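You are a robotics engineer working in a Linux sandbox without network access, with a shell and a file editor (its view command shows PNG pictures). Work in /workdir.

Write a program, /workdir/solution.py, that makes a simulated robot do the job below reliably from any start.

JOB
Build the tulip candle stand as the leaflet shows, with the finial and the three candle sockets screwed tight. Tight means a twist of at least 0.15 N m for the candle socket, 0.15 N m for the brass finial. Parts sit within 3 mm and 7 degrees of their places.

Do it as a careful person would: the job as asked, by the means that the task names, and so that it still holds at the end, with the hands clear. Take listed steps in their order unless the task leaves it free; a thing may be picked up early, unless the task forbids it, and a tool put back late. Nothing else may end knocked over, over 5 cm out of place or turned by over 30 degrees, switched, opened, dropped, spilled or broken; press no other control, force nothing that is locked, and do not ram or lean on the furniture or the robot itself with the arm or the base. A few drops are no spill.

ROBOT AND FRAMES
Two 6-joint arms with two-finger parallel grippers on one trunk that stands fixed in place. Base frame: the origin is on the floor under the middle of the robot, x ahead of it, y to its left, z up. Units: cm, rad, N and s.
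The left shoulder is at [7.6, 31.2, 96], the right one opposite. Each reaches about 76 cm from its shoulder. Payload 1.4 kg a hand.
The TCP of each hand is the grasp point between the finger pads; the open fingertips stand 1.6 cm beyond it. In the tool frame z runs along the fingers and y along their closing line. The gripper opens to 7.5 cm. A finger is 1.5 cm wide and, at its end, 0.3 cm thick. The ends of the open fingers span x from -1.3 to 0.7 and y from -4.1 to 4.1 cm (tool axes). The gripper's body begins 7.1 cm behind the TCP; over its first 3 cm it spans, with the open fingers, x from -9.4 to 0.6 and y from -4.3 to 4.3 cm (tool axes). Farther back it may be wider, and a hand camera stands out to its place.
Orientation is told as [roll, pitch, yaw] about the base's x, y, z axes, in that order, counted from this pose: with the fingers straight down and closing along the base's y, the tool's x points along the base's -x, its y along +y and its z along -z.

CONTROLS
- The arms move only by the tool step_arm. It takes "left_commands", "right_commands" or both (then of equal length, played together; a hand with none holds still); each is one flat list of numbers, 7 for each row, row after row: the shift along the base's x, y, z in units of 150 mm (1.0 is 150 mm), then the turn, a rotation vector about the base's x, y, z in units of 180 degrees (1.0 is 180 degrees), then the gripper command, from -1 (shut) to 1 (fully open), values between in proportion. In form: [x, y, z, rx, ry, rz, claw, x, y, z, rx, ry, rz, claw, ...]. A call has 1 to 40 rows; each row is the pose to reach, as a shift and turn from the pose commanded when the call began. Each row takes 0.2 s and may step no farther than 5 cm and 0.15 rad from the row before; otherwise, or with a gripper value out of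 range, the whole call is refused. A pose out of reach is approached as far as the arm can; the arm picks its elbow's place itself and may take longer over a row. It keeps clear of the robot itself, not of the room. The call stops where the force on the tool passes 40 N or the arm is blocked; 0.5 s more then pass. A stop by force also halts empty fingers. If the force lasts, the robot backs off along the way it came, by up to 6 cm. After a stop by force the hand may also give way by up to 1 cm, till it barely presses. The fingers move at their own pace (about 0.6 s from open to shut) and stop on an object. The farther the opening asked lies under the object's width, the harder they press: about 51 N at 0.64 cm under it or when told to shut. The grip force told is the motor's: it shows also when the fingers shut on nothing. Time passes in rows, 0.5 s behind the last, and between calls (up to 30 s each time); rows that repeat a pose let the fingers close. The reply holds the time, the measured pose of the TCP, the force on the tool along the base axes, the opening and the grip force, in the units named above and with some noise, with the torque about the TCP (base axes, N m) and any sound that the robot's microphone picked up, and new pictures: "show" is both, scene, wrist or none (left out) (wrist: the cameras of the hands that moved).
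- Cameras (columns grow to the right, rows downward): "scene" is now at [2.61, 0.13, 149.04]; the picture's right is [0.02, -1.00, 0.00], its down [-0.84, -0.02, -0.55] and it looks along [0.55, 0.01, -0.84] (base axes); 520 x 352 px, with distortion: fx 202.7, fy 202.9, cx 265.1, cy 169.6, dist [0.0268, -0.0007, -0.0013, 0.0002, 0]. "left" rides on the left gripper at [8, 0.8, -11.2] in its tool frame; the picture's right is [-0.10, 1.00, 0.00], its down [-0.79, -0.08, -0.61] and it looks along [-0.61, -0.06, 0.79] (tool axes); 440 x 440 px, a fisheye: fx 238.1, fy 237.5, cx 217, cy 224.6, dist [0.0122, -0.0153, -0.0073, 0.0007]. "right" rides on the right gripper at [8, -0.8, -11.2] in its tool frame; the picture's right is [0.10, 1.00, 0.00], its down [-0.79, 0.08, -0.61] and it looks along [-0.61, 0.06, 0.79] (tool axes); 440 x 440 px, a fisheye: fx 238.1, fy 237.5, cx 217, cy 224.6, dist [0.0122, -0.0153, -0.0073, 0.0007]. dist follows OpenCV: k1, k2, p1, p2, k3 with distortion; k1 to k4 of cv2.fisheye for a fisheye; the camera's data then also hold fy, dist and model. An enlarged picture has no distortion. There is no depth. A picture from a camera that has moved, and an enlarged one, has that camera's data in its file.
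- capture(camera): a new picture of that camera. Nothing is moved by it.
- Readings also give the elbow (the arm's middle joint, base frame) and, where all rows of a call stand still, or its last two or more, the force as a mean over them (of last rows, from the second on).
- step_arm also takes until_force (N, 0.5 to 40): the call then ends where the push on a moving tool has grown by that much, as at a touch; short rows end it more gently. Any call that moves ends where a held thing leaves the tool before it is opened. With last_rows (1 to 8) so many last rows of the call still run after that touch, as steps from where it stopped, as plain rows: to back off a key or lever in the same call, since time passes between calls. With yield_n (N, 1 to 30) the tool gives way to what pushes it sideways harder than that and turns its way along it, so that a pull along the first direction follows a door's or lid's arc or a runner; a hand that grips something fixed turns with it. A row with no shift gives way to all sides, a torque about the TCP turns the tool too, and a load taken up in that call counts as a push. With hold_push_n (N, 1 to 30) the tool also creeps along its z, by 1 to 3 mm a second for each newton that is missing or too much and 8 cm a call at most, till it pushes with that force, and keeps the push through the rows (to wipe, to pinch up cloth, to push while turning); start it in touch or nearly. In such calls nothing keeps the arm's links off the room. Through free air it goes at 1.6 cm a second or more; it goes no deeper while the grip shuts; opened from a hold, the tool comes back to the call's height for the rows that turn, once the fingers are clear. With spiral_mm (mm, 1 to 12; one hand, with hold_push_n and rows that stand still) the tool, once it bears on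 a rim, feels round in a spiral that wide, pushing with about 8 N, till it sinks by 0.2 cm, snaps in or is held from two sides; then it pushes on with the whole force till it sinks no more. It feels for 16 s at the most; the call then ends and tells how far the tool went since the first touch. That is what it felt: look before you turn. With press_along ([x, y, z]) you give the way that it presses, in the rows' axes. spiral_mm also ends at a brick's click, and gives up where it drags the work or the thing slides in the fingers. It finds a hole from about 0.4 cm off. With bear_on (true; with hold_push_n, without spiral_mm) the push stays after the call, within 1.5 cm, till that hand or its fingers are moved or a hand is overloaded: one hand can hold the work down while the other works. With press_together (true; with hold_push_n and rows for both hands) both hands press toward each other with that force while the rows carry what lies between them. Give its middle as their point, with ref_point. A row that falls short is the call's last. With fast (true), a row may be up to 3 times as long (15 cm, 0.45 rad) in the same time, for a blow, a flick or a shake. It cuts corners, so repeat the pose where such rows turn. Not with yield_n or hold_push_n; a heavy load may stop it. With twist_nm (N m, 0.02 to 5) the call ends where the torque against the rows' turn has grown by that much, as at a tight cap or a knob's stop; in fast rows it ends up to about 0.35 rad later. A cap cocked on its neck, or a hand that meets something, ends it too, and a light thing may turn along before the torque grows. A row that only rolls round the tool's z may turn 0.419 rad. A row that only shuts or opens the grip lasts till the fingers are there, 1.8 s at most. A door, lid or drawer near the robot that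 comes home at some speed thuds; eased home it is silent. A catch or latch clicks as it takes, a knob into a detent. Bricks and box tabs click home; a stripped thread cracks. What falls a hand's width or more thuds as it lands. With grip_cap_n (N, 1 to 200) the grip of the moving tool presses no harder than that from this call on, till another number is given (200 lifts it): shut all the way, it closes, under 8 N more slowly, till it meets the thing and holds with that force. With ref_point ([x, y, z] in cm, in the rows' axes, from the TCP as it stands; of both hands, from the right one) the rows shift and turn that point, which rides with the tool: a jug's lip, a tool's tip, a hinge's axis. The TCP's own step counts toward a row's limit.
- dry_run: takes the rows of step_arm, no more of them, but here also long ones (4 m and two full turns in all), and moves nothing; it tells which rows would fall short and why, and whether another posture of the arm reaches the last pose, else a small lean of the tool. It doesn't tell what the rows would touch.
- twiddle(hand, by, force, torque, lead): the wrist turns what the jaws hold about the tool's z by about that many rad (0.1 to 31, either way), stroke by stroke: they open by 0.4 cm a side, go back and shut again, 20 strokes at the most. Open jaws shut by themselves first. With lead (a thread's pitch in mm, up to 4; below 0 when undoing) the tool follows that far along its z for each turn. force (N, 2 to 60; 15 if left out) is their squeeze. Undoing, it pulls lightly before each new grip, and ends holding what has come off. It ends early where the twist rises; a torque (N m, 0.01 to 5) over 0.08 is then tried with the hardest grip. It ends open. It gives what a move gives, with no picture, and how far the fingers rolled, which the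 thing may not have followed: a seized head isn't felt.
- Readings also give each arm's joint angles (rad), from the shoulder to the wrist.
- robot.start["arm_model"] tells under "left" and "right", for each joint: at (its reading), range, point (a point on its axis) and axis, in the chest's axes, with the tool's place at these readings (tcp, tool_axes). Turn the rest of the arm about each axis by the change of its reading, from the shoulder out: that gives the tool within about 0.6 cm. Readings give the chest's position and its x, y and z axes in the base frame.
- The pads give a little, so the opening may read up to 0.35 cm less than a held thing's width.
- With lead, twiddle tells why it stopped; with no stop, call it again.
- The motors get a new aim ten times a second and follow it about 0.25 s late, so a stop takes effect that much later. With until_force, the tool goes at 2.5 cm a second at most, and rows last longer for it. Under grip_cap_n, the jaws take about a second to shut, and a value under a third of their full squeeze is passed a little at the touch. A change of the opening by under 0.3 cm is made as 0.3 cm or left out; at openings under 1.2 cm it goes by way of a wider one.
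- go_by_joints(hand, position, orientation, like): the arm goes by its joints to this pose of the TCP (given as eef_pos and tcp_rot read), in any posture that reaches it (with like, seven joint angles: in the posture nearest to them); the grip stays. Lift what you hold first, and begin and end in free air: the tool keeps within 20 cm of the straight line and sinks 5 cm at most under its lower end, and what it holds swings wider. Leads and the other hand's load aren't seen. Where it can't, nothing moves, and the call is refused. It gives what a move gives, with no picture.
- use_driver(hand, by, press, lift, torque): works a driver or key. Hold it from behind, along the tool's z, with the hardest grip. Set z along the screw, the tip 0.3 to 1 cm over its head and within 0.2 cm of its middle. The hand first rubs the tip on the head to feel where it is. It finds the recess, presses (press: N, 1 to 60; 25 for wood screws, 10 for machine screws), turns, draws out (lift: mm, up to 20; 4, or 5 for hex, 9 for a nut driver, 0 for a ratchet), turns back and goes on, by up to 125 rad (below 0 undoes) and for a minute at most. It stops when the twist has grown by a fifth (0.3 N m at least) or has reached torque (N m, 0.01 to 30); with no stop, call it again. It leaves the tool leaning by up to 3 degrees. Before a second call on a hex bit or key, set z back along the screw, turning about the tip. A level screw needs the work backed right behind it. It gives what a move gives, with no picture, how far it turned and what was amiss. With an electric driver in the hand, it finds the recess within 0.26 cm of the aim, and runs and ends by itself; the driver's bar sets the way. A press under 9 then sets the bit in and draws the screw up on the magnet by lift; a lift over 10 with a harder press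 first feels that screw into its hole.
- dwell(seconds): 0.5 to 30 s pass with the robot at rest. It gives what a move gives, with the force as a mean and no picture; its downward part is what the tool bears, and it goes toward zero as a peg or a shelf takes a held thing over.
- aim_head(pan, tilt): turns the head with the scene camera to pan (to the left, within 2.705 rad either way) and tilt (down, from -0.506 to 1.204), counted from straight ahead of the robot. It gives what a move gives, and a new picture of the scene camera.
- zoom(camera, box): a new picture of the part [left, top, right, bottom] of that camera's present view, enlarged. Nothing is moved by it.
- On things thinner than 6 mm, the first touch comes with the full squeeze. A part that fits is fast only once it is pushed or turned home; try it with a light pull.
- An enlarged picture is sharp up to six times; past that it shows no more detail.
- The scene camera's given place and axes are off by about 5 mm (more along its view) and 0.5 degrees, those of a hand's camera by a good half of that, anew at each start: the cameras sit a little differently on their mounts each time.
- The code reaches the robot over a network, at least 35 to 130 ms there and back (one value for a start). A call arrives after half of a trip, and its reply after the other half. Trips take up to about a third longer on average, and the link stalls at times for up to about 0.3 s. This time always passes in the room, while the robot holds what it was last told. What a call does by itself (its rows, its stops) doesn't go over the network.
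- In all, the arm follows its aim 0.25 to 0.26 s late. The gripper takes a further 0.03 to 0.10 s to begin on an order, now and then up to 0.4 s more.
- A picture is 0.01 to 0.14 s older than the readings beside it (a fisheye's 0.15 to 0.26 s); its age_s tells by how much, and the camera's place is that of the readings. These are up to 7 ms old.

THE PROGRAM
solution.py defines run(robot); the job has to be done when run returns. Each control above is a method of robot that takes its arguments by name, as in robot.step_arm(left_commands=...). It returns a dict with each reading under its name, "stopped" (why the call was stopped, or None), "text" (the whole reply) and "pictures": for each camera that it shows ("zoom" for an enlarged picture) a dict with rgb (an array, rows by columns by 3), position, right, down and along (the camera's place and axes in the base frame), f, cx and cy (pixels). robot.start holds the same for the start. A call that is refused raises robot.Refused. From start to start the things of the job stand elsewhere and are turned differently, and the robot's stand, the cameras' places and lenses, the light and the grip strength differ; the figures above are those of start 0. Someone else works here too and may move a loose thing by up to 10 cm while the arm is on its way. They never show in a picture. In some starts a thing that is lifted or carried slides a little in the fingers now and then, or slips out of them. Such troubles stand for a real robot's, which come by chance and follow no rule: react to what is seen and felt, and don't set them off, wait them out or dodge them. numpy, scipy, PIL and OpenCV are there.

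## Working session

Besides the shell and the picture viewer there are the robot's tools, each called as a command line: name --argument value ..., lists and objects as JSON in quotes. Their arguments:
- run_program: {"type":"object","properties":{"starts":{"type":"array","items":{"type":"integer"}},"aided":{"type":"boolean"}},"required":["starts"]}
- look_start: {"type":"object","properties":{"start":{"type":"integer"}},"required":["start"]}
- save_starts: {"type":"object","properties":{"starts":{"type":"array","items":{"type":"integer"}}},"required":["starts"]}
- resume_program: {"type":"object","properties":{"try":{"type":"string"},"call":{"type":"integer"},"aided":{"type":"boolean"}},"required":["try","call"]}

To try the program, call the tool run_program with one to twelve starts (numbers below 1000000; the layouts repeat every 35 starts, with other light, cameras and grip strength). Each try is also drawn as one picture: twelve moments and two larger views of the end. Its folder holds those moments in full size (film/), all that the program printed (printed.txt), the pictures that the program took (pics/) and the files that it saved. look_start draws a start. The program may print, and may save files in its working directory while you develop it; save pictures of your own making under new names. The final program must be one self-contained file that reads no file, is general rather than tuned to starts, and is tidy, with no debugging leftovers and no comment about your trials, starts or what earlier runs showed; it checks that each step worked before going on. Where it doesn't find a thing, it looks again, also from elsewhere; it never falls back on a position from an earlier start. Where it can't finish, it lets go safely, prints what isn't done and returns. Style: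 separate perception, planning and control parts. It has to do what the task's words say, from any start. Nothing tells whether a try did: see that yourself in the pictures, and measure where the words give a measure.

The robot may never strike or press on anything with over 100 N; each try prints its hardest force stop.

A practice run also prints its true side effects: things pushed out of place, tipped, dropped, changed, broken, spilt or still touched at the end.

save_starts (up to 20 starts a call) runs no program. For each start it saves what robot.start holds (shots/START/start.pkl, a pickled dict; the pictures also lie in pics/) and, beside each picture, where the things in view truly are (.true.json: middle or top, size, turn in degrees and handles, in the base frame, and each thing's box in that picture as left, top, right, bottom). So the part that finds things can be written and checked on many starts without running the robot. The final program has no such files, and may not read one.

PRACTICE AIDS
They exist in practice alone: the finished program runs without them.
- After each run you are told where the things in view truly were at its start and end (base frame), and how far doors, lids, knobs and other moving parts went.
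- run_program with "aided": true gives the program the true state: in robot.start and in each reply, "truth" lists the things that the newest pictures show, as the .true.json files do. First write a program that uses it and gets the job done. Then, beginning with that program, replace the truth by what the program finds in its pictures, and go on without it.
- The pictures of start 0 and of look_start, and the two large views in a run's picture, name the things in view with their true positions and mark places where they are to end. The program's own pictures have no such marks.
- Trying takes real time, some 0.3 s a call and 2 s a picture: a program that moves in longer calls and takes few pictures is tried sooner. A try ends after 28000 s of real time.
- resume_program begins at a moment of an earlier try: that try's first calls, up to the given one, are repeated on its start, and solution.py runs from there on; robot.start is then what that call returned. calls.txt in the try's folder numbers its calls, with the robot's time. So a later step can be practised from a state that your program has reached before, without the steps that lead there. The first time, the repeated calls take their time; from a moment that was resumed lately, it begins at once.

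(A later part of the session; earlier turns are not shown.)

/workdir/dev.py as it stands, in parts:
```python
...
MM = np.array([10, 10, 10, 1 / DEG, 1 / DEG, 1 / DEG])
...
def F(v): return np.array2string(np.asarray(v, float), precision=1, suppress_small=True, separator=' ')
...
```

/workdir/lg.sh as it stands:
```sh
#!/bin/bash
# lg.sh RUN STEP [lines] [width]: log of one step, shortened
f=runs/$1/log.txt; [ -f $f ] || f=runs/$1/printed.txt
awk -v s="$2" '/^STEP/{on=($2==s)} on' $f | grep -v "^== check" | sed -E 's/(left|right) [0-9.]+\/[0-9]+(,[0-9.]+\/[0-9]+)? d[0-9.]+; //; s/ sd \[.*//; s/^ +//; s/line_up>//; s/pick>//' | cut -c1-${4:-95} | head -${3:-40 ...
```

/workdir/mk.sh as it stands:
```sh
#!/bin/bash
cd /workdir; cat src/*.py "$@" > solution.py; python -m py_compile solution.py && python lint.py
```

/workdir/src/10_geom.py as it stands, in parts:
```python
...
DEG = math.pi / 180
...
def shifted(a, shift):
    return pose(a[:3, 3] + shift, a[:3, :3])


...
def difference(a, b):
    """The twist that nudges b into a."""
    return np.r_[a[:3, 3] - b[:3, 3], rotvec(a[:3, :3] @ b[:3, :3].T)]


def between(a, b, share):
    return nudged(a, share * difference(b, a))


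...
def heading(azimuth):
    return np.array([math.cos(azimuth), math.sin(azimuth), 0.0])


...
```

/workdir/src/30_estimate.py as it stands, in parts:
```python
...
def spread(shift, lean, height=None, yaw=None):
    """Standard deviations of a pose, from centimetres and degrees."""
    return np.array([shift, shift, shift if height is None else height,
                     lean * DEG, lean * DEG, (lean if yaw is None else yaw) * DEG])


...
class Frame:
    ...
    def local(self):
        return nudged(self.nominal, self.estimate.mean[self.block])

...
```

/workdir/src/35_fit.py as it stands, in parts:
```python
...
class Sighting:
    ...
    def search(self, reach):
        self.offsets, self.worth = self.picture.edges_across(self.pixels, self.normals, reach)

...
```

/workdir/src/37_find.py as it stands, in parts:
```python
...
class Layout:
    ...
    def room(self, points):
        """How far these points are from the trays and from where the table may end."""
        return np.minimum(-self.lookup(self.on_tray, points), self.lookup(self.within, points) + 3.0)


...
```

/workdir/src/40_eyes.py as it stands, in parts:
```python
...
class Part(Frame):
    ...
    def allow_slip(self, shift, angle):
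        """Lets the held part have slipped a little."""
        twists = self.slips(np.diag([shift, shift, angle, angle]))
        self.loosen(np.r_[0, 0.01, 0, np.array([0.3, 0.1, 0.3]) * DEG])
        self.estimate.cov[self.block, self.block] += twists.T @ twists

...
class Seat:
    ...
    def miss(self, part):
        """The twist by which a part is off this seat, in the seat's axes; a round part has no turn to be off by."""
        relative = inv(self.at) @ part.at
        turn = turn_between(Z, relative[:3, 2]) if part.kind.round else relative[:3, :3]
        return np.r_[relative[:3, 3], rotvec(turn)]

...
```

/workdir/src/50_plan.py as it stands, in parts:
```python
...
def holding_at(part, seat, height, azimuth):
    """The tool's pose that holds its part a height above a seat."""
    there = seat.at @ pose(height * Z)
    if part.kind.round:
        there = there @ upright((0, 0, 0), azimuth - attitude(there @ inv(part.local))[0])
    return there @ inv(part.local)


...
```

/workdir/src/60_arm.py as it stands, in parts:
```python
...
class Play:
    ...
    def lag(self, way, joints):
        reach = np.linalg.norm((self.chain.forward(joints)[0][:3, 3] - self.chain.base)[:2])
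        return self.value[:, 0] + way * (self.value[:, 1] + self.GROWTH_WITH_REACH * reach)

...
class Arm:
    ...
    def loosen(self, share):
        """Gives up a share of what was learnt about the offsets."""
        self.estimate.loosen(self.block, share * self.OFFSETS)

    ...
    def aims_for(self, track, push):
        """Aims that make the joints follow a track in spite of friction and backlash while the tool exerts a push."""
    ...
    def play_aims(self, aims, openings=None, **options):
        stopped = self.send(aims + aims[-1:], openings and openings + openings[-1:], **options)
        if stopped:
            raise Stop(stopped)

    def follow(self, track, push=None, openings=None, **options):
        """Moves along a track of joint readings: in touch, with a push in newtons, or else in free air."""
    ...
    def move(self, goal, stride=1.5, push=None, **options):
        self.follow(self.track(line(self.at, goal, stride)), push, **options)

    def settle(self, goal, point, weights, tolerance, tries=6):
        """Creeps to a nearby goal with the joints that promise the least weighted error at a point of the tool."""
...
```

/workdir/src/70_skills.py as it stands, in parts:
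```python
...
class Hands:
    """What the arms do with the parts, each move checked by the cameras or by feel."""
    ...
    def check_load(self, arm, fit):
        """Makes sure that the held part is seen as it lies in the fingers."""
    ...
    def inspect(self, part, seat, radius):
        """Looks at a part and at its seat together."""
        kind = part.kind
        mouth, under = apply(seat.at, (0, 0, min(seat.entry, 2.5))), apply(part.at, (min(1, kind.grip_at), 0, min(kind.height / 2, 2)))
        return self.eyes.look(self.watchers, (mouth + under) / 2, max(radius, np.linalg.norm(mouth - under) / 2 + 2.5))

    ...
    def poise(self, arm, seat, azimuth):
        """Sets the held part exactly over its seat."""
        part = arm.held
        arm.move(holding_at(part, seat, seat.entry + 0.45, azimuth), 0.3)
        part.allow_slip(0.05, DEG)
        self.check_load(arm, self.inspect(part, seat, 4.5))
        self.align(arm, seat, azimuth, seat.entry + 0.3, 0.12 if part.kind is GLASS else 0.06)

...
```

```bash
cd /workdir; cat > x7.py <<'E'
def wobble(arm, goal, size, rows, per=6):
    start = arm.at
    track = arm.track([between(start, goal, min(1, (k + 1) / rows)) for k in range(rows + per)])
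    aims, way, lead = arm.aims_for(track, arm.bearing_force)
    for k, (aim, joints) in enumerate(zip(aims, track)):
        fade = min(1.0, (len(aims) - 1 - k) / per)
        aim[3:5] = (joints + arm.play.lag(0, joints) + lead)[3:5] + size * fade * heading(k * 2 * math.pi / per)[:2]
    way[3:5] = 0; arm.way, arm.lead = way, lead
    arm.play_aims(aims)
def helix(arm, goal, size, rows, per=6):
    start = arm.at; n = rows + per
    arm.follow(arm.track([shifted(between(start, goal, min(1, (k + 1) / rows)), size * min(1, (n - 1 - k) / per, (k + 1) / 3) * heading(k * 2 * math.pi / per)) for k in range(n)]), arm.bearing_force)
VAR = {'plain': lambda arm, goal: arm.move(goal, 0.2, arm.bearing_force),
       'w18': lambda arm, goal: wobble(arm, goal, 0.018, 24),
       'w30': lambda arm, goal: wobble(arm, goal, 0.030, 24),
       'helix': lambda arm, goal: helix(arm, goal, 0.12, 24)}
_lower = Hands.lower; RNG = np.random.default_rng(1)
def lower_x(self, arm, seat, azimuth):
    part = arm.held; first = part.local
    for trial in range(12):
        name = ['w18', 'w30', 'helix', 'plain'][trial % 4]
        off = 0.1 * heading(RNG.uniform(0, 6.28)) * (trial >= 4)
        m0 = seat.miss(part) * MM
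        if trial >= 4:
            arm.settle(shifted(holding_at(part, seat, seat.entry + 0.3, azimuth), off), part.local[:3, 3], np.array([1, 1, .25, 3.5, 3.5, 3.5]), 0.06, 4)
        m0 = seat.miss(part) * MM
        VAR[name](arm, shifted(holding_at(part, seat, -0.1, azimuth), off))
        m1 = seat.miss(part) * MM
        part.allow_slip(0.05, 4 * DEG); self.eyes.foot.loosen(spread(0.03, 0, 0, 0.3))
        self.check_load(arm, self.inspect(part, seat, 4.5))
        piv = np.linalg.norm(difference(part.local, first)[3:]) / DEG
        print('TRIAL', name, 'from', F(m0[:3]), 'read', F(m1[:3]), 'seen', F(seat.miss(part) * MM), 'pivot %.1f room %.2f' % (piv, arm.chain.room(arm.joints)))
        arm.move(shifted(arm.at, (seat.entry + 0.9 - seat.miss(part)[2]) * Z), 0.3)
        self.poise(arm, seat, azimuth)
        if piv > 14: break
    wobble(arm, holding_at(part, seat, -0.1, azimuth), 0.024, 24)
    part.allow_slip(0.05, 4 * DEG); self.check_load(arm, self.inspect(part, seat, 4.5))
    if seat.miss(part)[2] > 0.3:
        arm.move(shifted(arm.at, (seat.entry + 0.9 - seat.miss(part)[2]) * Z), 0.3); self.poise(arm, seat, azimuth); _lower(self, arm, seat, azimuth)
Hands.lower = lower_x
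STOP_AT = 'disc1'
E
./mk.sh dev.py x7.py
```

```text
unused globals ['COUNT', 'REC', 'os', 'things', 'time']
unused members ['colour', 'last', 'np', 'persistent_id', 'truth']
unknown attrs ['apply', 'as_euler', 'as_matrix', 'as_rotvec', 'default_rng', 'equations', 'from_euler', 'from_matrix', 'from_rotvec', 'fromarray', 'laplace', 'uniform']
long lines 20
```

run_program --starts '[5,10,14,13]' --aided true

```text
start 5: the program ran to its end; ended at 1099 s after 580 calls; force stops 0; side effects: none; picture: runs/018_start5/film.png
truly, at the start (base frame, cm): candle stand foot middle [48.7, 2.6, 81.9], turned -69.0 degrees; wax pan middle [36.7, -24.8, 75.1], turned -93.0 degrees; short candle middle [38.3, 28.2, 77.7], turned -81.0 degrees; red tulip glass middle [36.3, -34.0, 79.1], turned -93.0 degrees; brass branch middle [53.9, 39.8, 77.0], turned -81.0 degrees; brass branch middle [45.4, 38.5, 77.0], turned -81.0 degrees; wax pan middle [45.3, -25.2, 75.1], turned -93.0 degrees; short candle middle [46.8, 29.5, 77.7], turned -81.0 degrees; red tulip glass middle [53.5, -34.9, 79.1], turned -93.0 degrees; red tulip glass middle [44.9, -34.5, 79.1], turned -93.0 degrees; wax pan middle [53.9, -25.6, 75.1], turned -93.0 degrees; short candle middle [55.3, 30.8, 77.7], turned -81.0 degrees; brass branch middle [36.9, 37.2, 77.0], turned -81.0 degrees; locking disc middle [50.8, 23.5, 75.1], turned -81.0 degrees; candle socket middle [37.1, -17.1, 75.9], turned -93.0 degrees; candle socket middle [45.7, -17.5, 75.9], turned -93.0 degrees
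truly, at the end (base frame, cm): candle stand foot middle [37.3, -2.4, 81.9], turned -111.0 degrees; wax pan middle [36.7, -24.8, 75.1], turned -93.0 degrees; short candle middle [38.3, 28.2, 77.7], turned -81.0 degrees; red tulip glass middle [36.3, -34.0, 79.1], turned -93.0 degrees; brass branch middle [36.4, 2.8, 86.9], turned 99.0 degrees; brass branch middle [33.1, -5.7, 86.9], turned -141.0 degrees; wax pan middle [45.3, -25.2, 75.1], turned -93.0 degrees; short candle middle [46.8, 29.5, 77.7], turned -81.0 degrees; red tulip glass middle [53.5, -34.9, 79.1], turned -93.0 degrees; red tulip glass middle [44.9, -34.5, 79.1], turned -93.0 degrees; wax pan middle [53.9, -25.6, 75.1], turned -93.0 degrees; short candle middle [55.3, 30.8, 77.7], turned -81.0 degrees; brass branch middle [42.1, -4.3, 86.9], turned -21.0 degrees; locking disc middle [50.8, 23.5, 75.1], turned -81.0 degrees; candle socket middle [37.1, -17.1, 75.9], turned -93.0 degrees; candle socket middle [45.7, -17.5, 75.9], turned -93.0 degrees
branch3 Trouble: the left arm does not reach
branch3 Trouble: the left arm does not reach
disc1 Giving up: dev stop
Not done: 1 x locking disc, 1 x finial, 3 x wax pan, 3 x candle socket, 3 x candle, 3 x glass
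clock 1099.4

start 10: the program ran to its end; ended at 1574 s after 825 calls; force stops 0; side effects: none; picture: runs/018_start10/film.png
truly, at the start (base frame, cm): candle stand foot middle [55.7, 9.7, 81.9], turned -66.0 degrees; wax pan middle [40.6, -22.9, 75.1], turned -90.0 degrees; short candle middle [41.8, 36.5, 77.7], turned -90.0 degrees; red tulip glass middle [40.5, -32.2, 79.1], turned -90.0 degrees; brass branch middle [59.0, 45.5, 77.0], turned -90.0 degrees; brass branch middle [50.4, 45.5, 77.0], turned -90.0 degrees; wax pan middle [49.2, -22.9, 75.1], turned -90.0 degrees; short candle middle [50.4, 36.4, 77.7], turned -90.0 degrees; red tulip glass middle [57.7, -32.3, 79.1], turned -90.0 degrees; red tulip glass middle [49.1, -32.2, 79.1], turned -90.0 degrees; wax pan middle [57.8, -23.0, 75.1], turned -90.0 degrees; short candle middle [59.0, 36.4, 77.7], turned -90.0 degrees; brass branch middle [41.8, 45.5, 77.0], turned -90.0 degrees; locking disc middle [53.3, 29.9, 75.1], turned -90.0 degrees; candle socket middle [40.7, -15.2, 75.9], turned -90.0 degrees; candle socket middle [49.3, -15.2, 75.9], turned -90.0 degrees
truly, at the end (base frame, cm): candle stand foot middle [43.7, -1.0, 81.9], turned -112.0 degrees; wax pan middle [40.6, -22.9, 75.1], turned -90.0 degrees; short candle middle [41.8, 36.5, 77.7], turned -90.0 degrees; red tulip glass middle [40.5, -32.2, 79.1], turned -90.0 degrees; brass branch middle [42.9, 4.3, 86.9], turned 99.0 degrees; brass branch middle [39.6, -4.2, 86.9], turned -141.0 degrees; wax pan middle [49.2, -22.9, 75.1], turned -90.0 degrees; short candle middle [50.4, 36.4, 77.7], turned -90.0 degrees; red tulip glass middle [57.7, -32.3, 79.1], turned -90.0 degrees; red tulip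 glass middle [49.1, -32.2, 79.1], turned -90.0 degrees; wax pan middle [57.8, -23.0, 75.1], turned -90.0 degrees; short candle middle [59.0, 36.4, 77.7], turned -90.0 degrees; brass branch middle [48.5, -2.9, 86.9], turned -22.0 degrees; locking disc middle [53.3, 29.9, 75.1], turned -90.0 degrees; candle socket middle [40.7, -15.2, 75.9], turned -90.0 degrees; candle socket middle [49.3, -15.2, 75.9], turned -90.0 degrees
place_foot Trouble: stopped in row 19 (right hand): the arm was blocked; the commanded pose is now the measured
branch2 Trouble: the branch does not go on its place
branch3 Trouble: the branch is not where it was
branch3 Trouble: the branch is not where it was
branch3 Trouble: the branch is not where it was
disc1 Giving up: dev stop
Not done: 1 x locking disc, 1 x finial, 3 x wax pan, 3 x candle socket, 3 x candle, 3 x glass
clock 1574.2

start 14: the program ran to its end; ended at 2458 s after 1256 calls; force stops 0; side effects: laleh arm2 on the floor; picture: runs/018_start14/film.png
truly, at the start (base frame, cm): candle stand foot middle [53.7, 1.0, 81.9], turned -78.0 degrees; wax pan middle [36.7, -29.6, 75.1], turned -92.0 degrees; short candle middle [38.3, 26.4, 77.7], turned -86.0 degrees; red tulip glass middle [36.4, -38.9, 79.1], turned -92.0 degrees; brass branch middle [54.9, 36.6, 77.0], turned -86.0 degrees; brass branch middle [46.3, 36.0, 77.0], turned -86.0 degrees; wax pan middle [45.3, -29.9, 75.1], turned -92.0 degrees; short candle middle [46.9, 27.0, 77.7], turned -86.0 degrees; red tulip glass middle [53.6, -39.4, 79.1], turned -92.0 degrees; red tulip glass middle [45.0, -39.2, 79.1], turned -92.0 degrees; wax pan middle [53.9, -30.1, 75.1], turned -92.0 degrees; short candle middle [55.5, 27.5, 77.7], turned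 -86.0 degrees; brass branch middle [37.8, 35.5, 77.0], turned -86.0 degrees; locking disc middle [50.3, 20.7, 75.1], turned -86.0 degrees; candle socket middle [36.9, -21.9, 75.9], turned -92.0 degrees; candle socket middle [45.5, -22.2, 75.9], turned -92.0 degrees
truly, at the end (base frame, cm): candle stand foot middle [39.6, -5.5, 81.9], turned -112.0 degrees; wax pan middle [36.7, -29.6, 75.1], turned -92.0 degrees; short candle middle [38.3, 26.4, 77.7], turned -86.0 degrees; red tulip glass middle [36.4, -38.9, 79.1], turned -92.0 degrees; brass branch middle [-53.5, -60.5, 0.8], turned 123.0 degrees; brass branch middle [60.2, 36.7, 76.8], turned -58.0 degrees; wax pan middle [45.3, -29.9, 75.1], turned -92.0 degrees; short candle middle [46.9, 27.0, 77.7], turned -86.0 degrees; red tulip glass middle [53.6, -39.4, 79.1], turned -92.0 degrees; red tulip glass middle [45.0, -39.2, 79.1], turned -92.0 degrees; wax pan middle [53.9, -30.1, 75.1], turned -92.0 degrees; short candle middle [55.5, 27.5, 77.7], turned -86.0 degrees; brass branch middle [44.4, -7.4, 86.9], turned -21.0 degrees; locking disc middle [50.3, 20.7, 75.1], turned -86.0 degrees; candle socket middle [36.9, -21.9, 75.9], turned -92.0 degrees; candle socket middle [45.5, -22.2, 75.9], turned -92.0 degrees
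branch2 Trouble: the branch does not go on its place
branch2 Trouble: the branch does not go on its place
branch2 Trouble: the branch does not go on its place
branch2 Trouble: the branch does not go on its place
branch2 Trouble: the branch does not go on its place
branch2 Trouble: stopped in row 4 (left hand): the held thing left the tool; the commanded pose is now the m
branch2 Giving up: no attempt worked
Not done: 2 x branch, 1 x locking disc, 1 x finial, 3 x wax pan, 3 x candle socket, 3 x candle, 3 x glass
clock 2457.5

start 13: the program ran to its end; ended at 1172 s after 597 calls; force stops 0; side effects: none; picture: runs/018_start13/film.png
truly, at the start (base frame, cm): candle stand foot middle [53.3, 14.5, 81.9], turned -74.0 degrees; wax pan middle [41.1, -15.4, 75.1], turned -88.0 degrees; short candle middle [42.3, 40.3, 77.7], turned -87.0 degrees; red tulip glass middle [41.4, -24.7, 79.1], turned -88.0 degrees; brass branch middle [58.9, 50.4, 77.0], turned -87.0 degrees; brass branch middle [50.4, 49.8, 77.0], turned -87.0 degrees; wax pan middle [49.7, -15.1, 75.1], turned -88.0 degrees; short candle middle [50.9, 40.8, 77.7], turned -87.0 degrees; red tulip glass middle [58.6, -24.1, 79.1], turned -88.0 degrees; red tulip glass middle [50.0, -24.4, 79.1], turned -88.0 degrees; wax pan middle [58.3, -14.8, 75.1], turned -88.0 degrees; short candle middle [59.5, 41.3, 77.7], turned -87.0 degrees; brass branch middle [41.8, 49.3, 77.0], turned -87.0 degrees; locking disc middle [54.3, 34.5, 75.1], turned -87.0 degrees; candle socket middle [40.9, -7.7, 75.9], turned -88.0 degrees; candle socket middle [49.5, -7.4, 75.9], turned -88.0 degrees
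truly, at the end (base frame, cm): candle stand foot middle [42.2, 6.3, 81.9], turned -101.0 degrees; wax pan middle [41.1, -15.4, 75.1], turned -88.0 degrees; short candle middle [42.3, 40.3, 77.7], turned -87.0 degrees; red tulip glass middle [41.4, -24.7, 79.1], turned -88.0 degrees; brass branch middle [40.3, 11.2, 86.9], turned 110.0 degrees; brass branch middle [38.7, 2.3, 86.9], turned -129.0 degrees; wax pan middle [49.7, -15.1, 75.1], turned -88.0 degrees; short candle middle [50.9, 40.8, 77.7], turned -87.0 degrees; red tulip glass middle [58.6, -24.1, 79.1], turned -88.0 degrees; red tulip glass middle [50.0, -24.4, 79.1], turned -88.0 degrees; wax pan middle [58.3, -14.8, 75.1], turned -88.0 degrees; short candle middle [59.5, 41.3, 77.7], turned -87.0 degrees; brass branch middle [47.2, 5.3, 86.9], turned -11.0 degrees; locking disc middle [54.3, 34.5, 75.1], turned -87.0 degrees; candle socket middle [40.9, -7.7, 75.9], turned -88.0 degrees; candle socket middle [49.5, -7.4, 75.9], turned -88.0 degrees
disc1 Giving up: dev stop
Not done: 1 x locking disc, 1 x finial, 3 x wax pan, 3 x candle socket, 3 x candle, 3 x glass
clock 1171.6
```

```bash
cd /workdir; for s in 5 10 14 13; do echo "== $s"; grep -E "^TRIAL|^STEP branch" runs/018_start$s/log.txt | sed -E 's/ +/ /g; s/\[ /[/g; s/TRIAL //; s/ room.*//; s/read \[[^]]* ([-0-9.]+) ?\]/read \1/' | cut -c1-110 | head -42; done
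```

```text
== 5
STEP branch1 clock 83 [39.3 -2.4 84.3]
w18 from [-0.1 0.4 22.2] read -0.3 seen [0.2 0.1 0.2 0.1 0.1 -0.1] pivot 0.5
w30 from [0.3 -0.3 23.9] read 0.4 seen [-0.2 0.1 1. -0.2 0.8 0.6] pivot 1.4
helix from [-0.2 0.1 24.3] read 0.6 seen [0. -0.1 1. -0.1 0.4 0.3] pivot 2.0
plain from [-0.2 -0.2 23. ] read -0. seen [0.1 -0.2 0.2 0.2 0.1 0.1] pivot 2.2
w18 from [-0.9 0.5 22.5] read 0.4 seen [0.1 -0.1 0.6 -0.4 0.4 0.1] pivot 2.6
w30 from [-0.9 0. 23. ] read 1.9 seen [-0.7 0. 14.7 -3.3 9.5 -0.4] pivot 13.7
helix from [0.8 -0.5 24. ] read 12.4 seen [5.4 -3.7 20.7 -3.2 4.7 -0.2] pivot 21.3
STEP branch2 clock 306 [36.1 -3. 84.6]
w18 from [0.4 -0.1 21.5] read 15.2 seen [-0.2 1.2 17.3 2.3 0.4 -0.9] pivot 1.5
w30 from [0. -0.5 22.9] read 16.7 seen [-3.3 3.3 19. 2.7 1.5 2.7] pivot 2.2
helix from [0.1 -0.2 23.6] read 16.3 seen [-0.2 1. 17.5 1.3 0.4 2.6] pivot 3.9
plain from [0.2 0.1 23.6] read 6.1 seen [-0.4 0.3 5.3 0.3 0.1 0.9] pivot 4.9
w18 from [1. -0.7 22.6] read 8.8 seen [-0.4 0.3 8.9 -0.2 -0.1 0.8] pivot 5.7
w30 from [-0.4 -1.2 22.3] read 18.4 seen [-4.7 10.7 20.3 1.5 0.9 0.7] pivot 5.4
helix from [0.7 0.6 23.8] read 5.7 seen [-0.3 0.3 5.9 0.3 0.3 0.7] pivot 6.2
plain from [-0.2 -1.1 21.4] read 15.7 seen [-0.6 1.8 17.8 -0.7 0.4 1.4] pivot 7.5
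w18 from [0.9 0.5 23.2] read 8.9 seen [-0.1 1.5 10.4 -1.6 0.9 -0.6] pivot 8.4
w30 from [-1.4 -0.3 23.2] read 3. seen [-2.2 13.1 3.1 2.8 -0. 0.7] pivot 10.1
helix from [0.7 -0.7 23.4] read 5.5 seen [0.5 14.1 5.1 2.7 -0.3 -0.6] pivot 9.1
plain from [-0.6 -0.1 23.2] read 10.7 seen [-0.5 0.7 12.3 -1.8 0.2 0.6] pivot 10.3
STEP branch3 clock 754 [37. 0.1 84.7]
w18 from [0.1 0.8 21.8] read 4.7 seen [-0.6 -0.4 10.8 2.3 4.9 0.4] pivot 5.0
w30 from [0.4 -0.1 23.5] read 4.2 seen [-5.8 -7.8 20. 4.4 13.5 3.4] pivot 18.5
w18 from [-0.3 0. 23.1] read -2. seen [-0.8 0.1 15.9 -3.4 14.1 0.2] pivot 15.3
== 10
STEP branch1 clock 134 [44.1 -1.6 84.5]
w18 from [-0.9 0.9 23.2] read -0.3 seen [0.3 -0.2 -0. -0.2 0.1 -0.6] pivot 0.8
w30 from [0.1 0.1 22.4] read 0.7 seen [0.2 -0.2 0.1 0. 0.4 -0.1] pivot 1.8
helix from [-0. 0.4 23.5] read 0.5 seen [0.5 -0.6 0. -0.2 -0. -0.1] pivot 1.9
plain from [1.3 0.1 21.8] read 1.6 seen [-0. -0. 0.3 -0.1 0.4 -0.2] pivot 2.4
w18 from [-0.2 0.5 22.3] read -0.4 seen [0.4 -0.3 -0. -0.3 0. 0. ] pivot 2.8
w30 from [-0.6 0.1 23. ] read 0.4 seen [0.6 -0.1 -0.1 -0. -0.1 -0.3] pivot 3.3
helix from [-0.5 -0.5 21.9] read 1.1 seen [0.3 -0.5 0.3 0.2 0.2 -0.4] pivot 3.6
plain from [-1.1 0.1 21.9] read -0.7 seen [-0.2 -0.7 2. -1.6 2.1 -0. ] pivot 6.5
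w18 from [-0.7 -0.7 23.7] read -0.1 seen [0.4 -0.5 0.1 0.4 0.1 -0.3] pivot 6.9
w30 from [0.7 0.2 24.1] read 12.1 seen [7.5 3.8 20.3 -3.5 3.6 -0.1] pivot 14.4
STEP branch2 clock 443 [41. -2.1 84.6]
w18 from [-0.2 -0. 22.8] read 15.2 seen [-0.8 0.9 18.1 1.2 1.9 0.1] pivot 0.7
w30 from [0. -0.3 22.4] read 19.2 seen [-7.4 13. 20.4 5.8 2.4 0.1] pivot 3.9
helix from [0.3 -0.1 22. ] read 16.7 seen [-0.7 1.4 18.3 0.6 0.8 0.9] pivot 2.8
plain from [-0. -0.3 21.3] read 16.7 seen [-0.4 1.2 17.8 1.3 1.3 1.1] pivot 3.4
w18 from [-0.5 -0.6 23.5] read 1. seen [-0.3 0. 0.1 -0.5 -0.2 0.7] pivot 2.8
w30 from [0.6 -1. 22. ] read 17.9 seen [-5. 3. 19.8 1.2 2.3 0.3] pivot 3.0
helix from [-1.5 0.2 23.3] read 4.6 seen [-2.9 13.8 3.5 2.8 -0. -0.2] pivot 3.2
plain from [0.3 -0.5 22.6] read -0.3 seen [-0.4 -1. 0.1 -1.3 -0.5 0.6] pivot 2.4
w18 from [-0.6 -0.3 23.4] read -0. seen [-0.4 -0.1 0.4 0.3 0.3 0. ] pivot 2.6
w30 from [-0.9 -0.9 21.7] read 8.1 seen [-1. 13.5 8.5 2.4 1.2 -0.8] pivot 2.5
helix from [0.4 -0.1 21.9] read 0.2 seen [-0.3 -0.3 -0. -0.8 -0.4 0.6] pivot 2.1
plain from [-0.4 -0.8 23.5] read 0.2 seen [-0.5 -0.6 0.1 -0.2 -0. 0.3] pivot 2.3
w18 from [-0.1 -0.3 23.1] read 0.9 seen [0.2 0.2 0. 0.1 -0.1 0.3] pivot 0.5
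w30 from [-0. 0.2 21. ] read 4.5 seen [3.1 13.7 4.1 2.7 -0.1 -0.7] pivot 0.4
helix from [-0.4 3.2 23.9] read 7.3 seen [-2. 13.6 7.4 3.2 0.6 -0. ] pivot 0.5
plain from [0.2 -0.4 22.5] read 15.1 seen [-0.8 1.6 17.9 2.2 0.9 -0.4] pivot 2.0
w18 from [0.9 0. 22.7] read 17. seen [-1.1 1.3 18.2 0.6 1.5 0.6] pivot 1.9
w30 from [-0.9 -0.9 22.5] read 19.3 seen [-6.7 10.5 20.3 2.8 2. 0.6] pivot 2.1
helix from [-0.6 -0.4 22.9] read 17.5 seen [-0.9 1.2 18.2 0.6 0.4 0.6] pivot 1.6
plain from [-0.6 0.4 22.4] read 15.9 seen [-1.1 2. 18.1 0.7 1.6 0.4] pivot 1.9
w18 from [0.5 -0.5 21.9] read 0.8 seen [0.1 0.2 0.1 -0.2 -0. 1.1] pivot 2.1
w30 from [-0.9 -0.1 24.1] read 2.7 seen [-1.7 13.7 2.7 2.4 -0.1 -0.4] pivot 1.8
helix from [0.8 0.6 23.5] read 0.7 seen [0. 0.1 0.3 -0.4 0.2 0.3] pivot 1.6
plain from [0.3 0.8 22.6] read 16. seen [-1.1 1.1 18. 0.7 1.2 0. ] pivot 1.4
STEP branch3 clock 1241 [42.4 0.9 84.4]
w18 from [-0.3 0.4 23.7] read 11.6 seen [-5. 2.8 20.6 0.1 8.7 -4.8] pivot 9.0
w30 from [-0.9 -1.4 23. ] read 9.4 seen [-6.1 3.9 20.8 1. 10.8 -6.1] pivot 17.6
== 14
STEP branch1 clock 90 [40.9 -6.5 84.2]
w18 from [0.5 -0.2 23.3] read -0.3 seen [0. -0.4 -0. -0.3 0.3 0.4] pivot 0.7
w30 from [0.3 0.2 23.8] read -0.9 seen [-0.4 -0.5 0.4 -0.2 0.9 0.8] pivot 1.8
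helix from [-0.3 0.3 23.2] read 0.7 seen [-0.5 -0.4 2.3 -0.3 1.4 0.2] pivot 3.2
plain from [-0. -0.1 22.8] read -0.3 seen [-0.1 -0.5 0.7 -0.1 0.3 0.6] pivot 3.9
w18 from [-1.1 1.1 22.2] read -0.6 seen [-0.4 -0.1 -0. -0.3 0. 0.2] pivot 4.4
w30 from [-0.8 -0.3 21.9] read -0.3 seen [-0.1 0.1 -0.1 0.1 -0.2 -0.2] pivot 4.5
helix from [0.3 -0.6 23.7] read 14.2 seen [7.3 -4.6 20.4 -2. 2.5 -0. ] pivot 10.0
plain from [-0.4 -0.4 24.2] read 0.6 seen [-0.1 -0.3 0.5 -0.4 -0.6 0.1] pivot 10.2
w18 from [-0.9 -0.5 23.1] read -0.2 seen [0.1 -0.4 0.1 0.1 -0.5 0.6] pivot 10.4
w30 from [0.7 0.3 24.9] read -0.6 seen [-0. -0. 0.1 -0.1 0. 0.2] pivot 10.9
helix from [0.4 -0.6 24.4] read 13.3 seen [6.7 -4.5 20.3 -2.2 2.3 -0.1] pivot 16.6
STEP branch2 clock 421 [37.9 -7.1 84.5]
w18 from [-0.5 -1.2 22.6] read 4.1 seen [-0.3 0.6 4.2 -0.2 0.4 -0.1] pivot 0.4
w30 from [-0.3 -0.1 21.9] read 18. seen [-4.9 12.6 19.7 2.8 1.3 0.9] pivot 0.8
helix from [0.1 0.2 23.9] read 6.3 seen [-0.3 13.1 6.9 1. 0.2 0.5] pivot 2.7
plain from [-0.1 0. 22.7] read 16.7 seen [-1.4 0.4 18.3 -0.2 0.6 1.7] pivot 4.1
w18 from [0.7 -0.9 22.2] read 16.9 seen [0.8 9.4 19.7 0.3 1.1 1.4] pivot 7.4
w30 from [-0.9 -0.1 22.1] read 3.6 seen [-0.8 12.6 4.4 1.9 -0.3 1.1] pivot 8.4
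helix from [0.5 -0.7 23.6] read 0.1 seen [-0.1 0.2 -0. 0.2 -0.1 0.4] pivot 7.7
plain from [-1. -0.6 23. ] read 0.1 seen [-0.5 1.2 -0. 1.7 0.3 -0.2] pivot 6.6
w18 from [-0.4 -0.7 24.4] read 13.2 seen [0. 0.5 16. -5.2 2.3 1.7] pivot 12.2
w30 from [0.4 0.6 22. ] read 8.2 seen [-0.3 -0. 9.9 -3.3 1.4 0.6] pivot 12.6
helix from [-0.1 -0.5 22.8] read -0.6 seen [-0.2 1.7 -0.5 3.8 -0.3 -0.1] pivot 10.6
plain from [0.5 -0.7 23.3] read 9.9 seen [-0.3 -0. 11.2 -3.8 1.2 0.5] pivot 12.9
w18 from [0.2 0.6 22.6] read 11.5 seen [0.3 -0.9 14.7 -6.8 2.8 1.6] pivot 8.3
w30 from [-0.3 -1.2 20.7] read 6.3 seen [2. 13.3 6.1 3.5 -0.1 -1.4] pivot 6.2
helix from [-0.4 -0.6 21.6] read 14.4 seen [-0.6 -0.3 18.8 -5.7 2.1 3.3] pivot 14.6
w18 from [-0.4 1.8 23. ] read 16.8 seen [-0.8 10.8 19.2 -0.9 1.4 -0.6] pivot 3.7
w30 from [0.1 0.4 23. ] read 3.5 seen [2.5 12.5 3.8 1.2 0.2 0.4] pivot 5.2
helix from [0.4 0. 23.5] read 4.8 seen [0.6 12.6 5.1 2.3 0.2 0.5] pivot 5.9
plain from [0. 0.1 23.5] read 18.4 seen [-1.8 8.7 20.2 0.8 1.2 1.6] pivot 8.1
w18 from [0.5 -0.4 22.7] read 15.4 seen [-0.7 -2. 17.8 -3.3 1.9 3.8] pivot 14.4
w18 from [-0.1 -0.5 23.3] read 2.4 seen [-0.4 -0.1 1.9 -1.1 0. -0.7] pivot 1.2
w30 from [-0.3 0.7 24.1] read 5.4 seen [-0.2 12.9 6.1 2.3 -0.2 0. ] pivot 1.0
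helix from [0.1 -0.2 22.4] read 0.1 seen [-0.2 1.9 -0.4 3.6 -0.3 -1. ] pivot 3.1
plain from [0.1 -0.5 23. ] read 10.3 seen [-0.2 0.1 12.4 -4.4 1.2 0.2] pivot 2.8
w18 from [-0.3 0.5 22.6] read 16.1 seen [-0.7 1.8 18. 0.5 0.2 1.3] pivot 2.0
w30 from [-0.7 0.2 21.3] read 17. seen [-4.5 2.9 20. -6.5 2.5 1.6] pivot 10.7
helix from [0.7 -0.7 23.1] read 15.1 seen [-0.6 0.1 18.4 -5. 1.7 3.7] pivot 17.8
w18 from [-0.1 0.2 24.7] read 0.1 seen [-0.2 0. 0.1 -0.6 0.1 0.1] pivot 0.3
w30 from [-0.1 -0.2 23.5] read 2.8 seen [-2.6 12.9 5. -1.5 1.7 -2. ] pivot 4.3
== 13
STEP branch1 clock 91 [43.8 6.2 84.4]
w18 from [-0.3 0.2 22. ] read -0.7 seen [-0. -0.4 0. -0.2 0.2 -0. ] pivot 0.4
w30 from [-0.2 0.1 22.7] read -1.2 seen [-0.5 -0.3 1.1 -0.5 1.3 -0.3] pivot 2.4
helix from [-0.5 -0.1 22.7] read -0.5 seen [-0.1 -0.4 0.1 -0.2 0.2 -0.3] pivot 2.8
plain from [0.8 -0.1 23.3] read -0.4 seen [-0.1 -0.5 0.2 -0. 0.4 -0. ] pivot 3.1
w18 from [-0.9 1.1 23. ] read -0.7 seen [-0.1 -0.1 0. -0. 0.2 -0.1] pivot 3.7
w30 from [-1. 0.3 22. ] read -0.9 seen [-0.3 -0.1 0.2 -0.1 0.5 -0.7] pivot 4.9
helix from [0.4 -0.8 22.7] read -0.3 seen [0. -0.5 0.1 -0.2 0.3 -0.4] pivot 5.4
plain from [-0.5 0.6 23.5] read -0.2 seen [-0.4 -0.5 -0.1 -0.3 0.1 -0.1] pivot 5.7
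w18 from [-1.2 -1.2 21.6] read 0.1 seen [-0.5 -0.5 -0. -0.3 0.1 -0.6] pivot 6.6
w30 from [0.7 0.5 22. ] read 0.2 seen [-0.1 -0.2 0.5 -0.6 0.5 -0. ] pivot 7.4
helix from [-0.9 -0.3 23.3] read 0.3 seen [-0.1 -0.6 0.1 -0.1 0.1 -0.1] pivot 7.9
plain from [-0.5 -0.4 23. ] read 0.2 seen [-0.4 -0.1 -0.1 0. -0.3 -0.2] pivot 8.0
STEP branch2 clock 429 [40.7 5.3 84.5]
w18 from [0.3 -0.1 24.5] read 17. seen [-4.2 11.3 19.3 2.7 1.4 -0.7] pivot 1.2
w30 from [0.1 1.6 23.7] read 4.1 seen [0.3 12.6 3.8 1.6 -0.4 0.6] pivot 1.5
helix from [-0.3 -0.4 23. ] read 15.3 seen [-0.3 -0.5 17.3 0.6 1.3 0.9] pivot 2.5
plain from [0.1 -0.5 22.8] read 16.3 seen [-0.4 -0.6 17.6 0.1 1.4 1.3] pivot 4.1
w18 from [-0.8 0.1 22.8] read 3.6 seen [1.6 13.8 3.4 3.8 -0.4 -2.7] pivot 1.0
w30 from [-0.5 -1.8 22.2] read 17.9 seen [-1.8 11.7 20.2 3.7 2.2 -1.3] pivot 1.6
helix from [-3.5 -1.5 23.8] read 18.5 seen [-4.9 8.6 20. 2.4 1.5 0.5] pivot 1.4
plain from [-0.6 -1. 23.1] read 15.3 seen [-0.7 1.4 17.9 3.5 1. -0.3] pivot 3.4
w18 from [0.9 0.8 22.3] read 4. seen [-0.5 0.4 3.5 0.3 0.1 0.3] pivot 3.5
w30 from [-0.5 -1.4 22.7] read 15.3 seen [-1.8 2.6 18.5 1.1 1.6 -0.6] pivot 2.0
helix from [0.9 -0. 21.6] read 1.3 seen [0.1 0.6 0. 0. -0.4 0.8] pivot 2.7
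plain from [-0.4 0.5 22.6] read 15. seen [-0.4 1.5 17.2 1.9 1.6 -0.1] pivot 3.3
STEP branch3 clock 830 [41.7 8.3 84.5]
w18 from [0.3 0.4 21.8] read 0.1 seen [-0.5 -0.3 0.4 0.4 0.5 0.6] pivot 1.0
w30 from [-0.3 -0. 22.9] read 0.3 seen [-0.6 0. 0.5 0.4 0.5 0.5] pivot 1.5
helix from [0.2 -0.4 21.7] read 0.7 seen [-0.6 -0.4 0.4 0.2 0.4 0.5] pivot 1.7
plain from [-0.2 0.5 22.6] read 0.3 seen [-0. -0.1 0.1 -0.1 0.1 0.3] pivot 1.9
w18 from [0.1 -0.7 22.8] read 0.8 seen [-0.4 -0.3 1.2 0.6 1.2 -0.1] pivot 2.5
w30 from [-1.2 -1.3 23.3] read -0. seen [-0.5 -0.3 1.5 0.9 1.6 0. ] pivot 3.9
helix from [0.5 1. 23.7] read 1.1 seen [-0.5 -0.5 0.4 -0.1 0.1 0.6] pivot 3.8
plain from [0.5 -0.6 21.5] read 0.4 seen [-0.3 -0.4 0.4 0.3 0.5 0.3] pivot 4.2
w18 from [-0.5 1.2 23.6] read 0.4 seen [-0.5 -0.1 0.1 -0. 0.1 0. ] pivot 4.3
w30 from [-1.2 0.3 22.4] read 4.7 seen [-5.7 -6.2 21.1 6.8 14.6 7.7] pivot 21.2
```

```bash
cd /workdir; for b in disc1 finial1 pan1 pan2 pan3 socket1 socket2 socket3 candle1 candle2 candle3 glass1 glass2 glass3; do echo -n "$b: "; for s in 3 4 6 9 12 13 14 15; do n=$(./lg.sh 017_start$s $b 400 200 | grep -cE '^#[0-9]+ lower>poise:'); t=$(./lg.sh 017_start$s $b 400 200 | grep -c '^Trouble'); echo -n "$n/$t "; done; echo; done; for s in 3 14; do ./lg.sh 017_start$s finial1 200 110 | grep -vE "^#" | tail -42 | cut -c1-90 | grep -E "inspect|Trouble|tight|slid|start_thr|stopped" | tail -16; echo; done
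```

```text
disc1: 0/0 0/0 0/0 0/0 0/0 0/0 0/0 0/0 
finial1: 1/1 0/0 0/0 0/1 0/0 0/0 0/1 0/0 
pan1: 0/0 0/0 0/0 0/0 0/0 1/0 0/0 0/0 
pan2: 0/0 0/0 0/0 0/0 0/0 0/0 0/0 0/1 
pan3: 0/0 0/0 0/0 0/0 0/0 0/0 0/0 0/0 
socket1: 0/0 0/0 0/0 1/0 0/0 0/0 0/0 0/0 
socket2: 0/1 0/0 0/0 0/0 0/0 0/0 0/0 0/0 
socket3: 0/0 0/0 0/0 0/0 0/0 0/0 0/0 0/0 
candle1: 0/0 0/0 0/0 0/0 0/0 0/0 0/0 1/0 
candle2: 0/0 0/0 0/0 0/0 0/0 0/0 0/0 0/0 
candle3: 0/0 0/0 0/0 0/0 0/0 0/0 0/0 0/0 
glass1: 0/0 0/0 0/0 0/0 0/0 0/0 0/0 0/0 
glass2: 0/0 0/0 0/0 0/0 0/0 0/0 0/0 0/0 
glass3: 0/0 0/0 0/0 0/0 0/0 0/0 0/0 1/0 
inspect miss [-0.2  0.4  4.9 -0.3 -0.1  0. ]
[call 282 stopped: stopped in row 16 (left hand): the torque grew by the amount asked; the
turn tight 180 deg T [ 0.18  0.3  -0.06] f [-0.7  1.9 -0.2] w 2.62 az -123
inspect miss [-0.4  1.6  2.9 -0.1  0.   0. ]
Trouble: the finial does not sit right
inspect miss [0.  0.3 3.8 0.1 0.2 0. ]
inspect miss [-0.2  0.5  3.2 -0.1 -0.1  0. ]
inspect miss [-0.1  0.1  0.3  0.2  0.   0. ]
turn slid 180 deg T [-0.23 -0.28  0.27] f [ 1.2 -2.2  2.4] w 2.64 az -130
inspect miss [-0.1 -0.1 -0.2  0.2  0.   0. ]
[call 361 stopped: stopped in row 3 (left hand): the torque grew by the amount asked; the 
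turn tight 180 deg T [-0.04 -0.01 -0.07] f [ 2.5 -2.5  2.2] w 2.64 az 46
inspect miss [-0.  -0.1 -0.2  0.1 -0.   0. ]
[call 370 stopped: stopped in row 3 (left hand): the torque grew by the amount asked; the 
turn tight 180 deg T [-0.2  -0.16 -0.07] f [ 1.7 -1.   1.7] w 2.64 az 45
inspect miss [ 0.1 -0.3 -0.2  0.9  0.2  0. ]

Trouble: the finial does not sit right
inspect miss [ 0.3  0.6  6.8 -0.   0.3  0. ]
inspect miss [ 0.1  0.5  5.3 -0.3  0.1  0. ]
[call 394 stopped: stopped in row 4 (right hand): the torque grew by the amount asked; the
turn tight 180 deg T [ 0.22 -0.3  -0.05] f [0.2 0.7 1.1] w 2.64 az -240
inspect miss [ 0.1  0.6  4.1 -0.5  0.1  0. ]
inspect miss [ 0.   0.7  2.4 -0.5  0.1  0. ]
inspect miss [ 0.1  0.7  0.7 -0.6  0.1  0. ]
turn slid 180 deg T [0.1  0.14 0.25] f [-0.5 -2.5  0.8] w 2.62 az 40
inspect miss [-0.   0.7  0.4 -0.7  0.1  0. ]
[call 452 stopped: stopped in row 4 (right hand): the torque grew by the amount asked; the
turn tight 180 deg T [ 0.08 -0.26 -0.01] f [-0.6  0.7  2.3] w 2.64 az -239
inspect miss [-0.   0.6  0.3 -0.6  0.1  0. ]
[call 459 stopped: stopped in row 4 (right hand): the torque grew by the amount asked; the
turn tight 180 deg T [ 0.07 -0.22 -0.07] f [0.1 0.4 1.3] w 2.58 az -238
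inspect miss [ 0.2  0.4  0.7 -0.2  0.8  0. ]
```

```bash
cd /workdir; for s in 3 4 6 9 12 13 14 15; do for b in finial1 socket1 socket2 socket3; do echo -n "s$s $b: "; ./lg.sh 017_start$s $b 400 200 | python -c "
import sys,re
out=[];row='';on=0
for l in sys.stdin:
    if l.startswith('[call'): row=re.search(r'row (\d+)',l).group(1)+('' if 'torque' in l else '!')
    if l.startswith('turn'):
        on=1;k=l.split()[1]; tz=float(re.search(r'T \[(.*?)\]',l).group(1).split()[2]); out.append({'free':'f%d'%(tz*100),'slid':'S%d'%(tz*100),'tight':'T'+row}[k]); row=''
    if l.startswith('inspect') and on: out.append('(%s)'%re.search(r'\[(.*?)\]',l).group(1).split()[2])
    if l.startswith('Trouble'): out.append('TROUBLE')
print(' '.join(out)[:230])
"; done; done
```

```text
s3 finial1: f1 (6.9) f4 f2 f5 (5.2) T13 (4.9) T16 (2.9) TROUBLE (3.8) f3 f8 f4 (3.2) f4 f5 f3 (0.3) S27 (-0.2) T3 (-0.2) T3 (-0.2)
s3 socket1: f2 (1.9) f2 f1 f0 (0.8) f6 f2 f9 (-0.4) f-4 T5 (-0.6) T7 (0.3)
s3 socket2: f7 (5.1) TROUBLE (2.7) f3 T5 (2.1) T3 (1.4)
s3 socket3: f7 (2.2) f8 f3 f6 (0.6) f4 f3 T11 (-0.6) T5 (0.2)
s4 finial1: f0 (7.2) f6 f4 T4 (6.4) f6 f1 f4 (4.9) f3 f5 f8 (3.5) f3 f6 f2 (2.) f2 f3 f1 (0.6) S27 (0.2) T3 (0.1) T3 (0.1)
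s4 socket1: f7 (5.1) f4 f0 f1 (1.8) f2 f1 f4 (1.3) T10 (-0.1) T4 (0.4)
s4 socket2: f9 (2.6) f3 f7 f2 (1.2) f5 f7 f14 (-0.8) T4 (-0.6) T4 (0.4)
s4 socket3: f0 (2.6) f6 f6 f3 (1.8) T3 (1.5) f6 f5 (0.5) T12 (0.) T4 (0.4)
s6 finial1: f2 (7.2) f4 f5 f6 (5.5) f5 f6 f6 (3.9) f7 f3 f4 (2.1) f5 T13 (1.) S18 (0.6) T8 (0.6) T4 (0.)
s6 socket1: f7 (3.2) f6 f4 f6 (2.7) f5 f4 f5 (1.7) f-1 f8 f7 (1.) f4 S19 (1.3) T3 (1.1) T3 (0.4)
s6 socket2: f6 (3.1) f4 f4 f4 (2.4) f2 f3 f10 (1.7) f5 f5 f4 (1.) f3 T9 (0.8) T3 (0.2)
s6 socket3: f7 (2.5) f5 f3 f4 (1.) f4 f4 T13 (-0.2) T8 (0.7)
s9 finial1: TROUBLE f4 (7.3) f6 f4 f9 (5.8) f6 f2 f5 (4.1) f3 f9 f7 (2.5) f8 f3 f8 (0.9) S20 (0.4) T4 (0.3) T4 (0.3)
s9 socket1: f1 (1.7) f2 f1 f5 (0.5) T7 (0.5) f5 T6 (-0.6) T4 (0.7)
s9 socket2: f3 (3.3) f3 f4 f2 (1.6) f6 f7 T3 (-0.2) T3 (0.4)
s9 socket3: f7 (2.2) f6 f5 f4 (1.6) T10 (1.4) f4 T17 (0.1) T3 (0.3)
s12 finial1: f1 (7.2) f2 f4 f3 (5.3) f2 f3 f5 (3.3) f1 T11 (2.3) f9 (1.7) f4 f0 S22 (0.1) T4 (0.) T4 (-0.1)
s12 socket1: f6 (0.6) f1 f6 f5 (-0.5) f2 f4 f6 (-1.8) T4 (-1.9) T3 (0.1)
s12 socket2: f4 (3.1) f5 f4 f5 (2.) f1 f-1 f2 (1.1) f6 T9 (0.6) T3 (0.2)
s12 socket3: f6 (2.5) f4 f6 f2 (1.1) f7 f1 T10 (-0.1) T3 (0.1)
s13 finial1: f3 (7.1) f2 f7 f5 (5.3) f4 f5 f3 (3.5) f3 f6 f5 (1.6) T6 (1.6) f7 f6 (0.4) T14 (0.2) T4 (0.1)
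s13 socket1: f4 (2.3) f8 f4 f2 (1.7) f7 f6 f4 (0.8) f7 f7 f5 (0.) f9 T5 (-0.2) T4 (0.3)
s13 socket2: f6 (3.5) f1 f4 f4 (2.8) f6 f2 f3 (2.) f2 f3 f8 (1.4) f4 S19 (0.7) T3 (1.) T3 (0.3)
s13 socket3: f4 (2.7) T11 (2.4) f6 f6 (1.3) f8 f7 T5 (1.2) T6 (0.6)
s14 finial1: f3 (7.5) T4 (7.6) T4 (0.3) TROUBLE (6.8) f4 f3 f7 (5.3) f6 f4 T4 (4.1) f8 f4 f5 (2.4) f6 f7 f10 (0.7) S25 (0.4) T4 (0.3) T4 (0.7)
s14 socket1: f4 (1.5) f6 f2 f6 (0.5) f6 f7 S19 (-0.6) T4 (-0.7) T3 (0.4)
s14 socket2: f8 (1.9) f0 f1 f2 (0.6) f0 f3 T13 (-0.2) T3 (0.5)
s14 socket3: f1 (2.4) f4 f5 f6 (2.) f4 f5 T12 (0.4) T6 (0.1)
s15 finial1: f-4 (7.3) f5 f6 f2 (5.7) f7 f1 f2 (3.8) f7 f4 f4 (1.9) f7 f5 S24 (0.4) T3 (0.4) T6 (0.4)
s15 socket1: f4 (3.4) f1 f1 f6 (2.3) f4 f4 f7 (0.6) f1 T8 (-0.1) T3 (0.4)
s15 socket2: f7 (2.6) f3 f7 f5 (1.4) f6 f7 f9 (0.3) f14 T4 (-0.3) T3 (-0.3)
s15 socket3: f5 (2.) f5 f2 f7 (0.5) f7 f4 T11 (-0.7) T5 (0.2)
```

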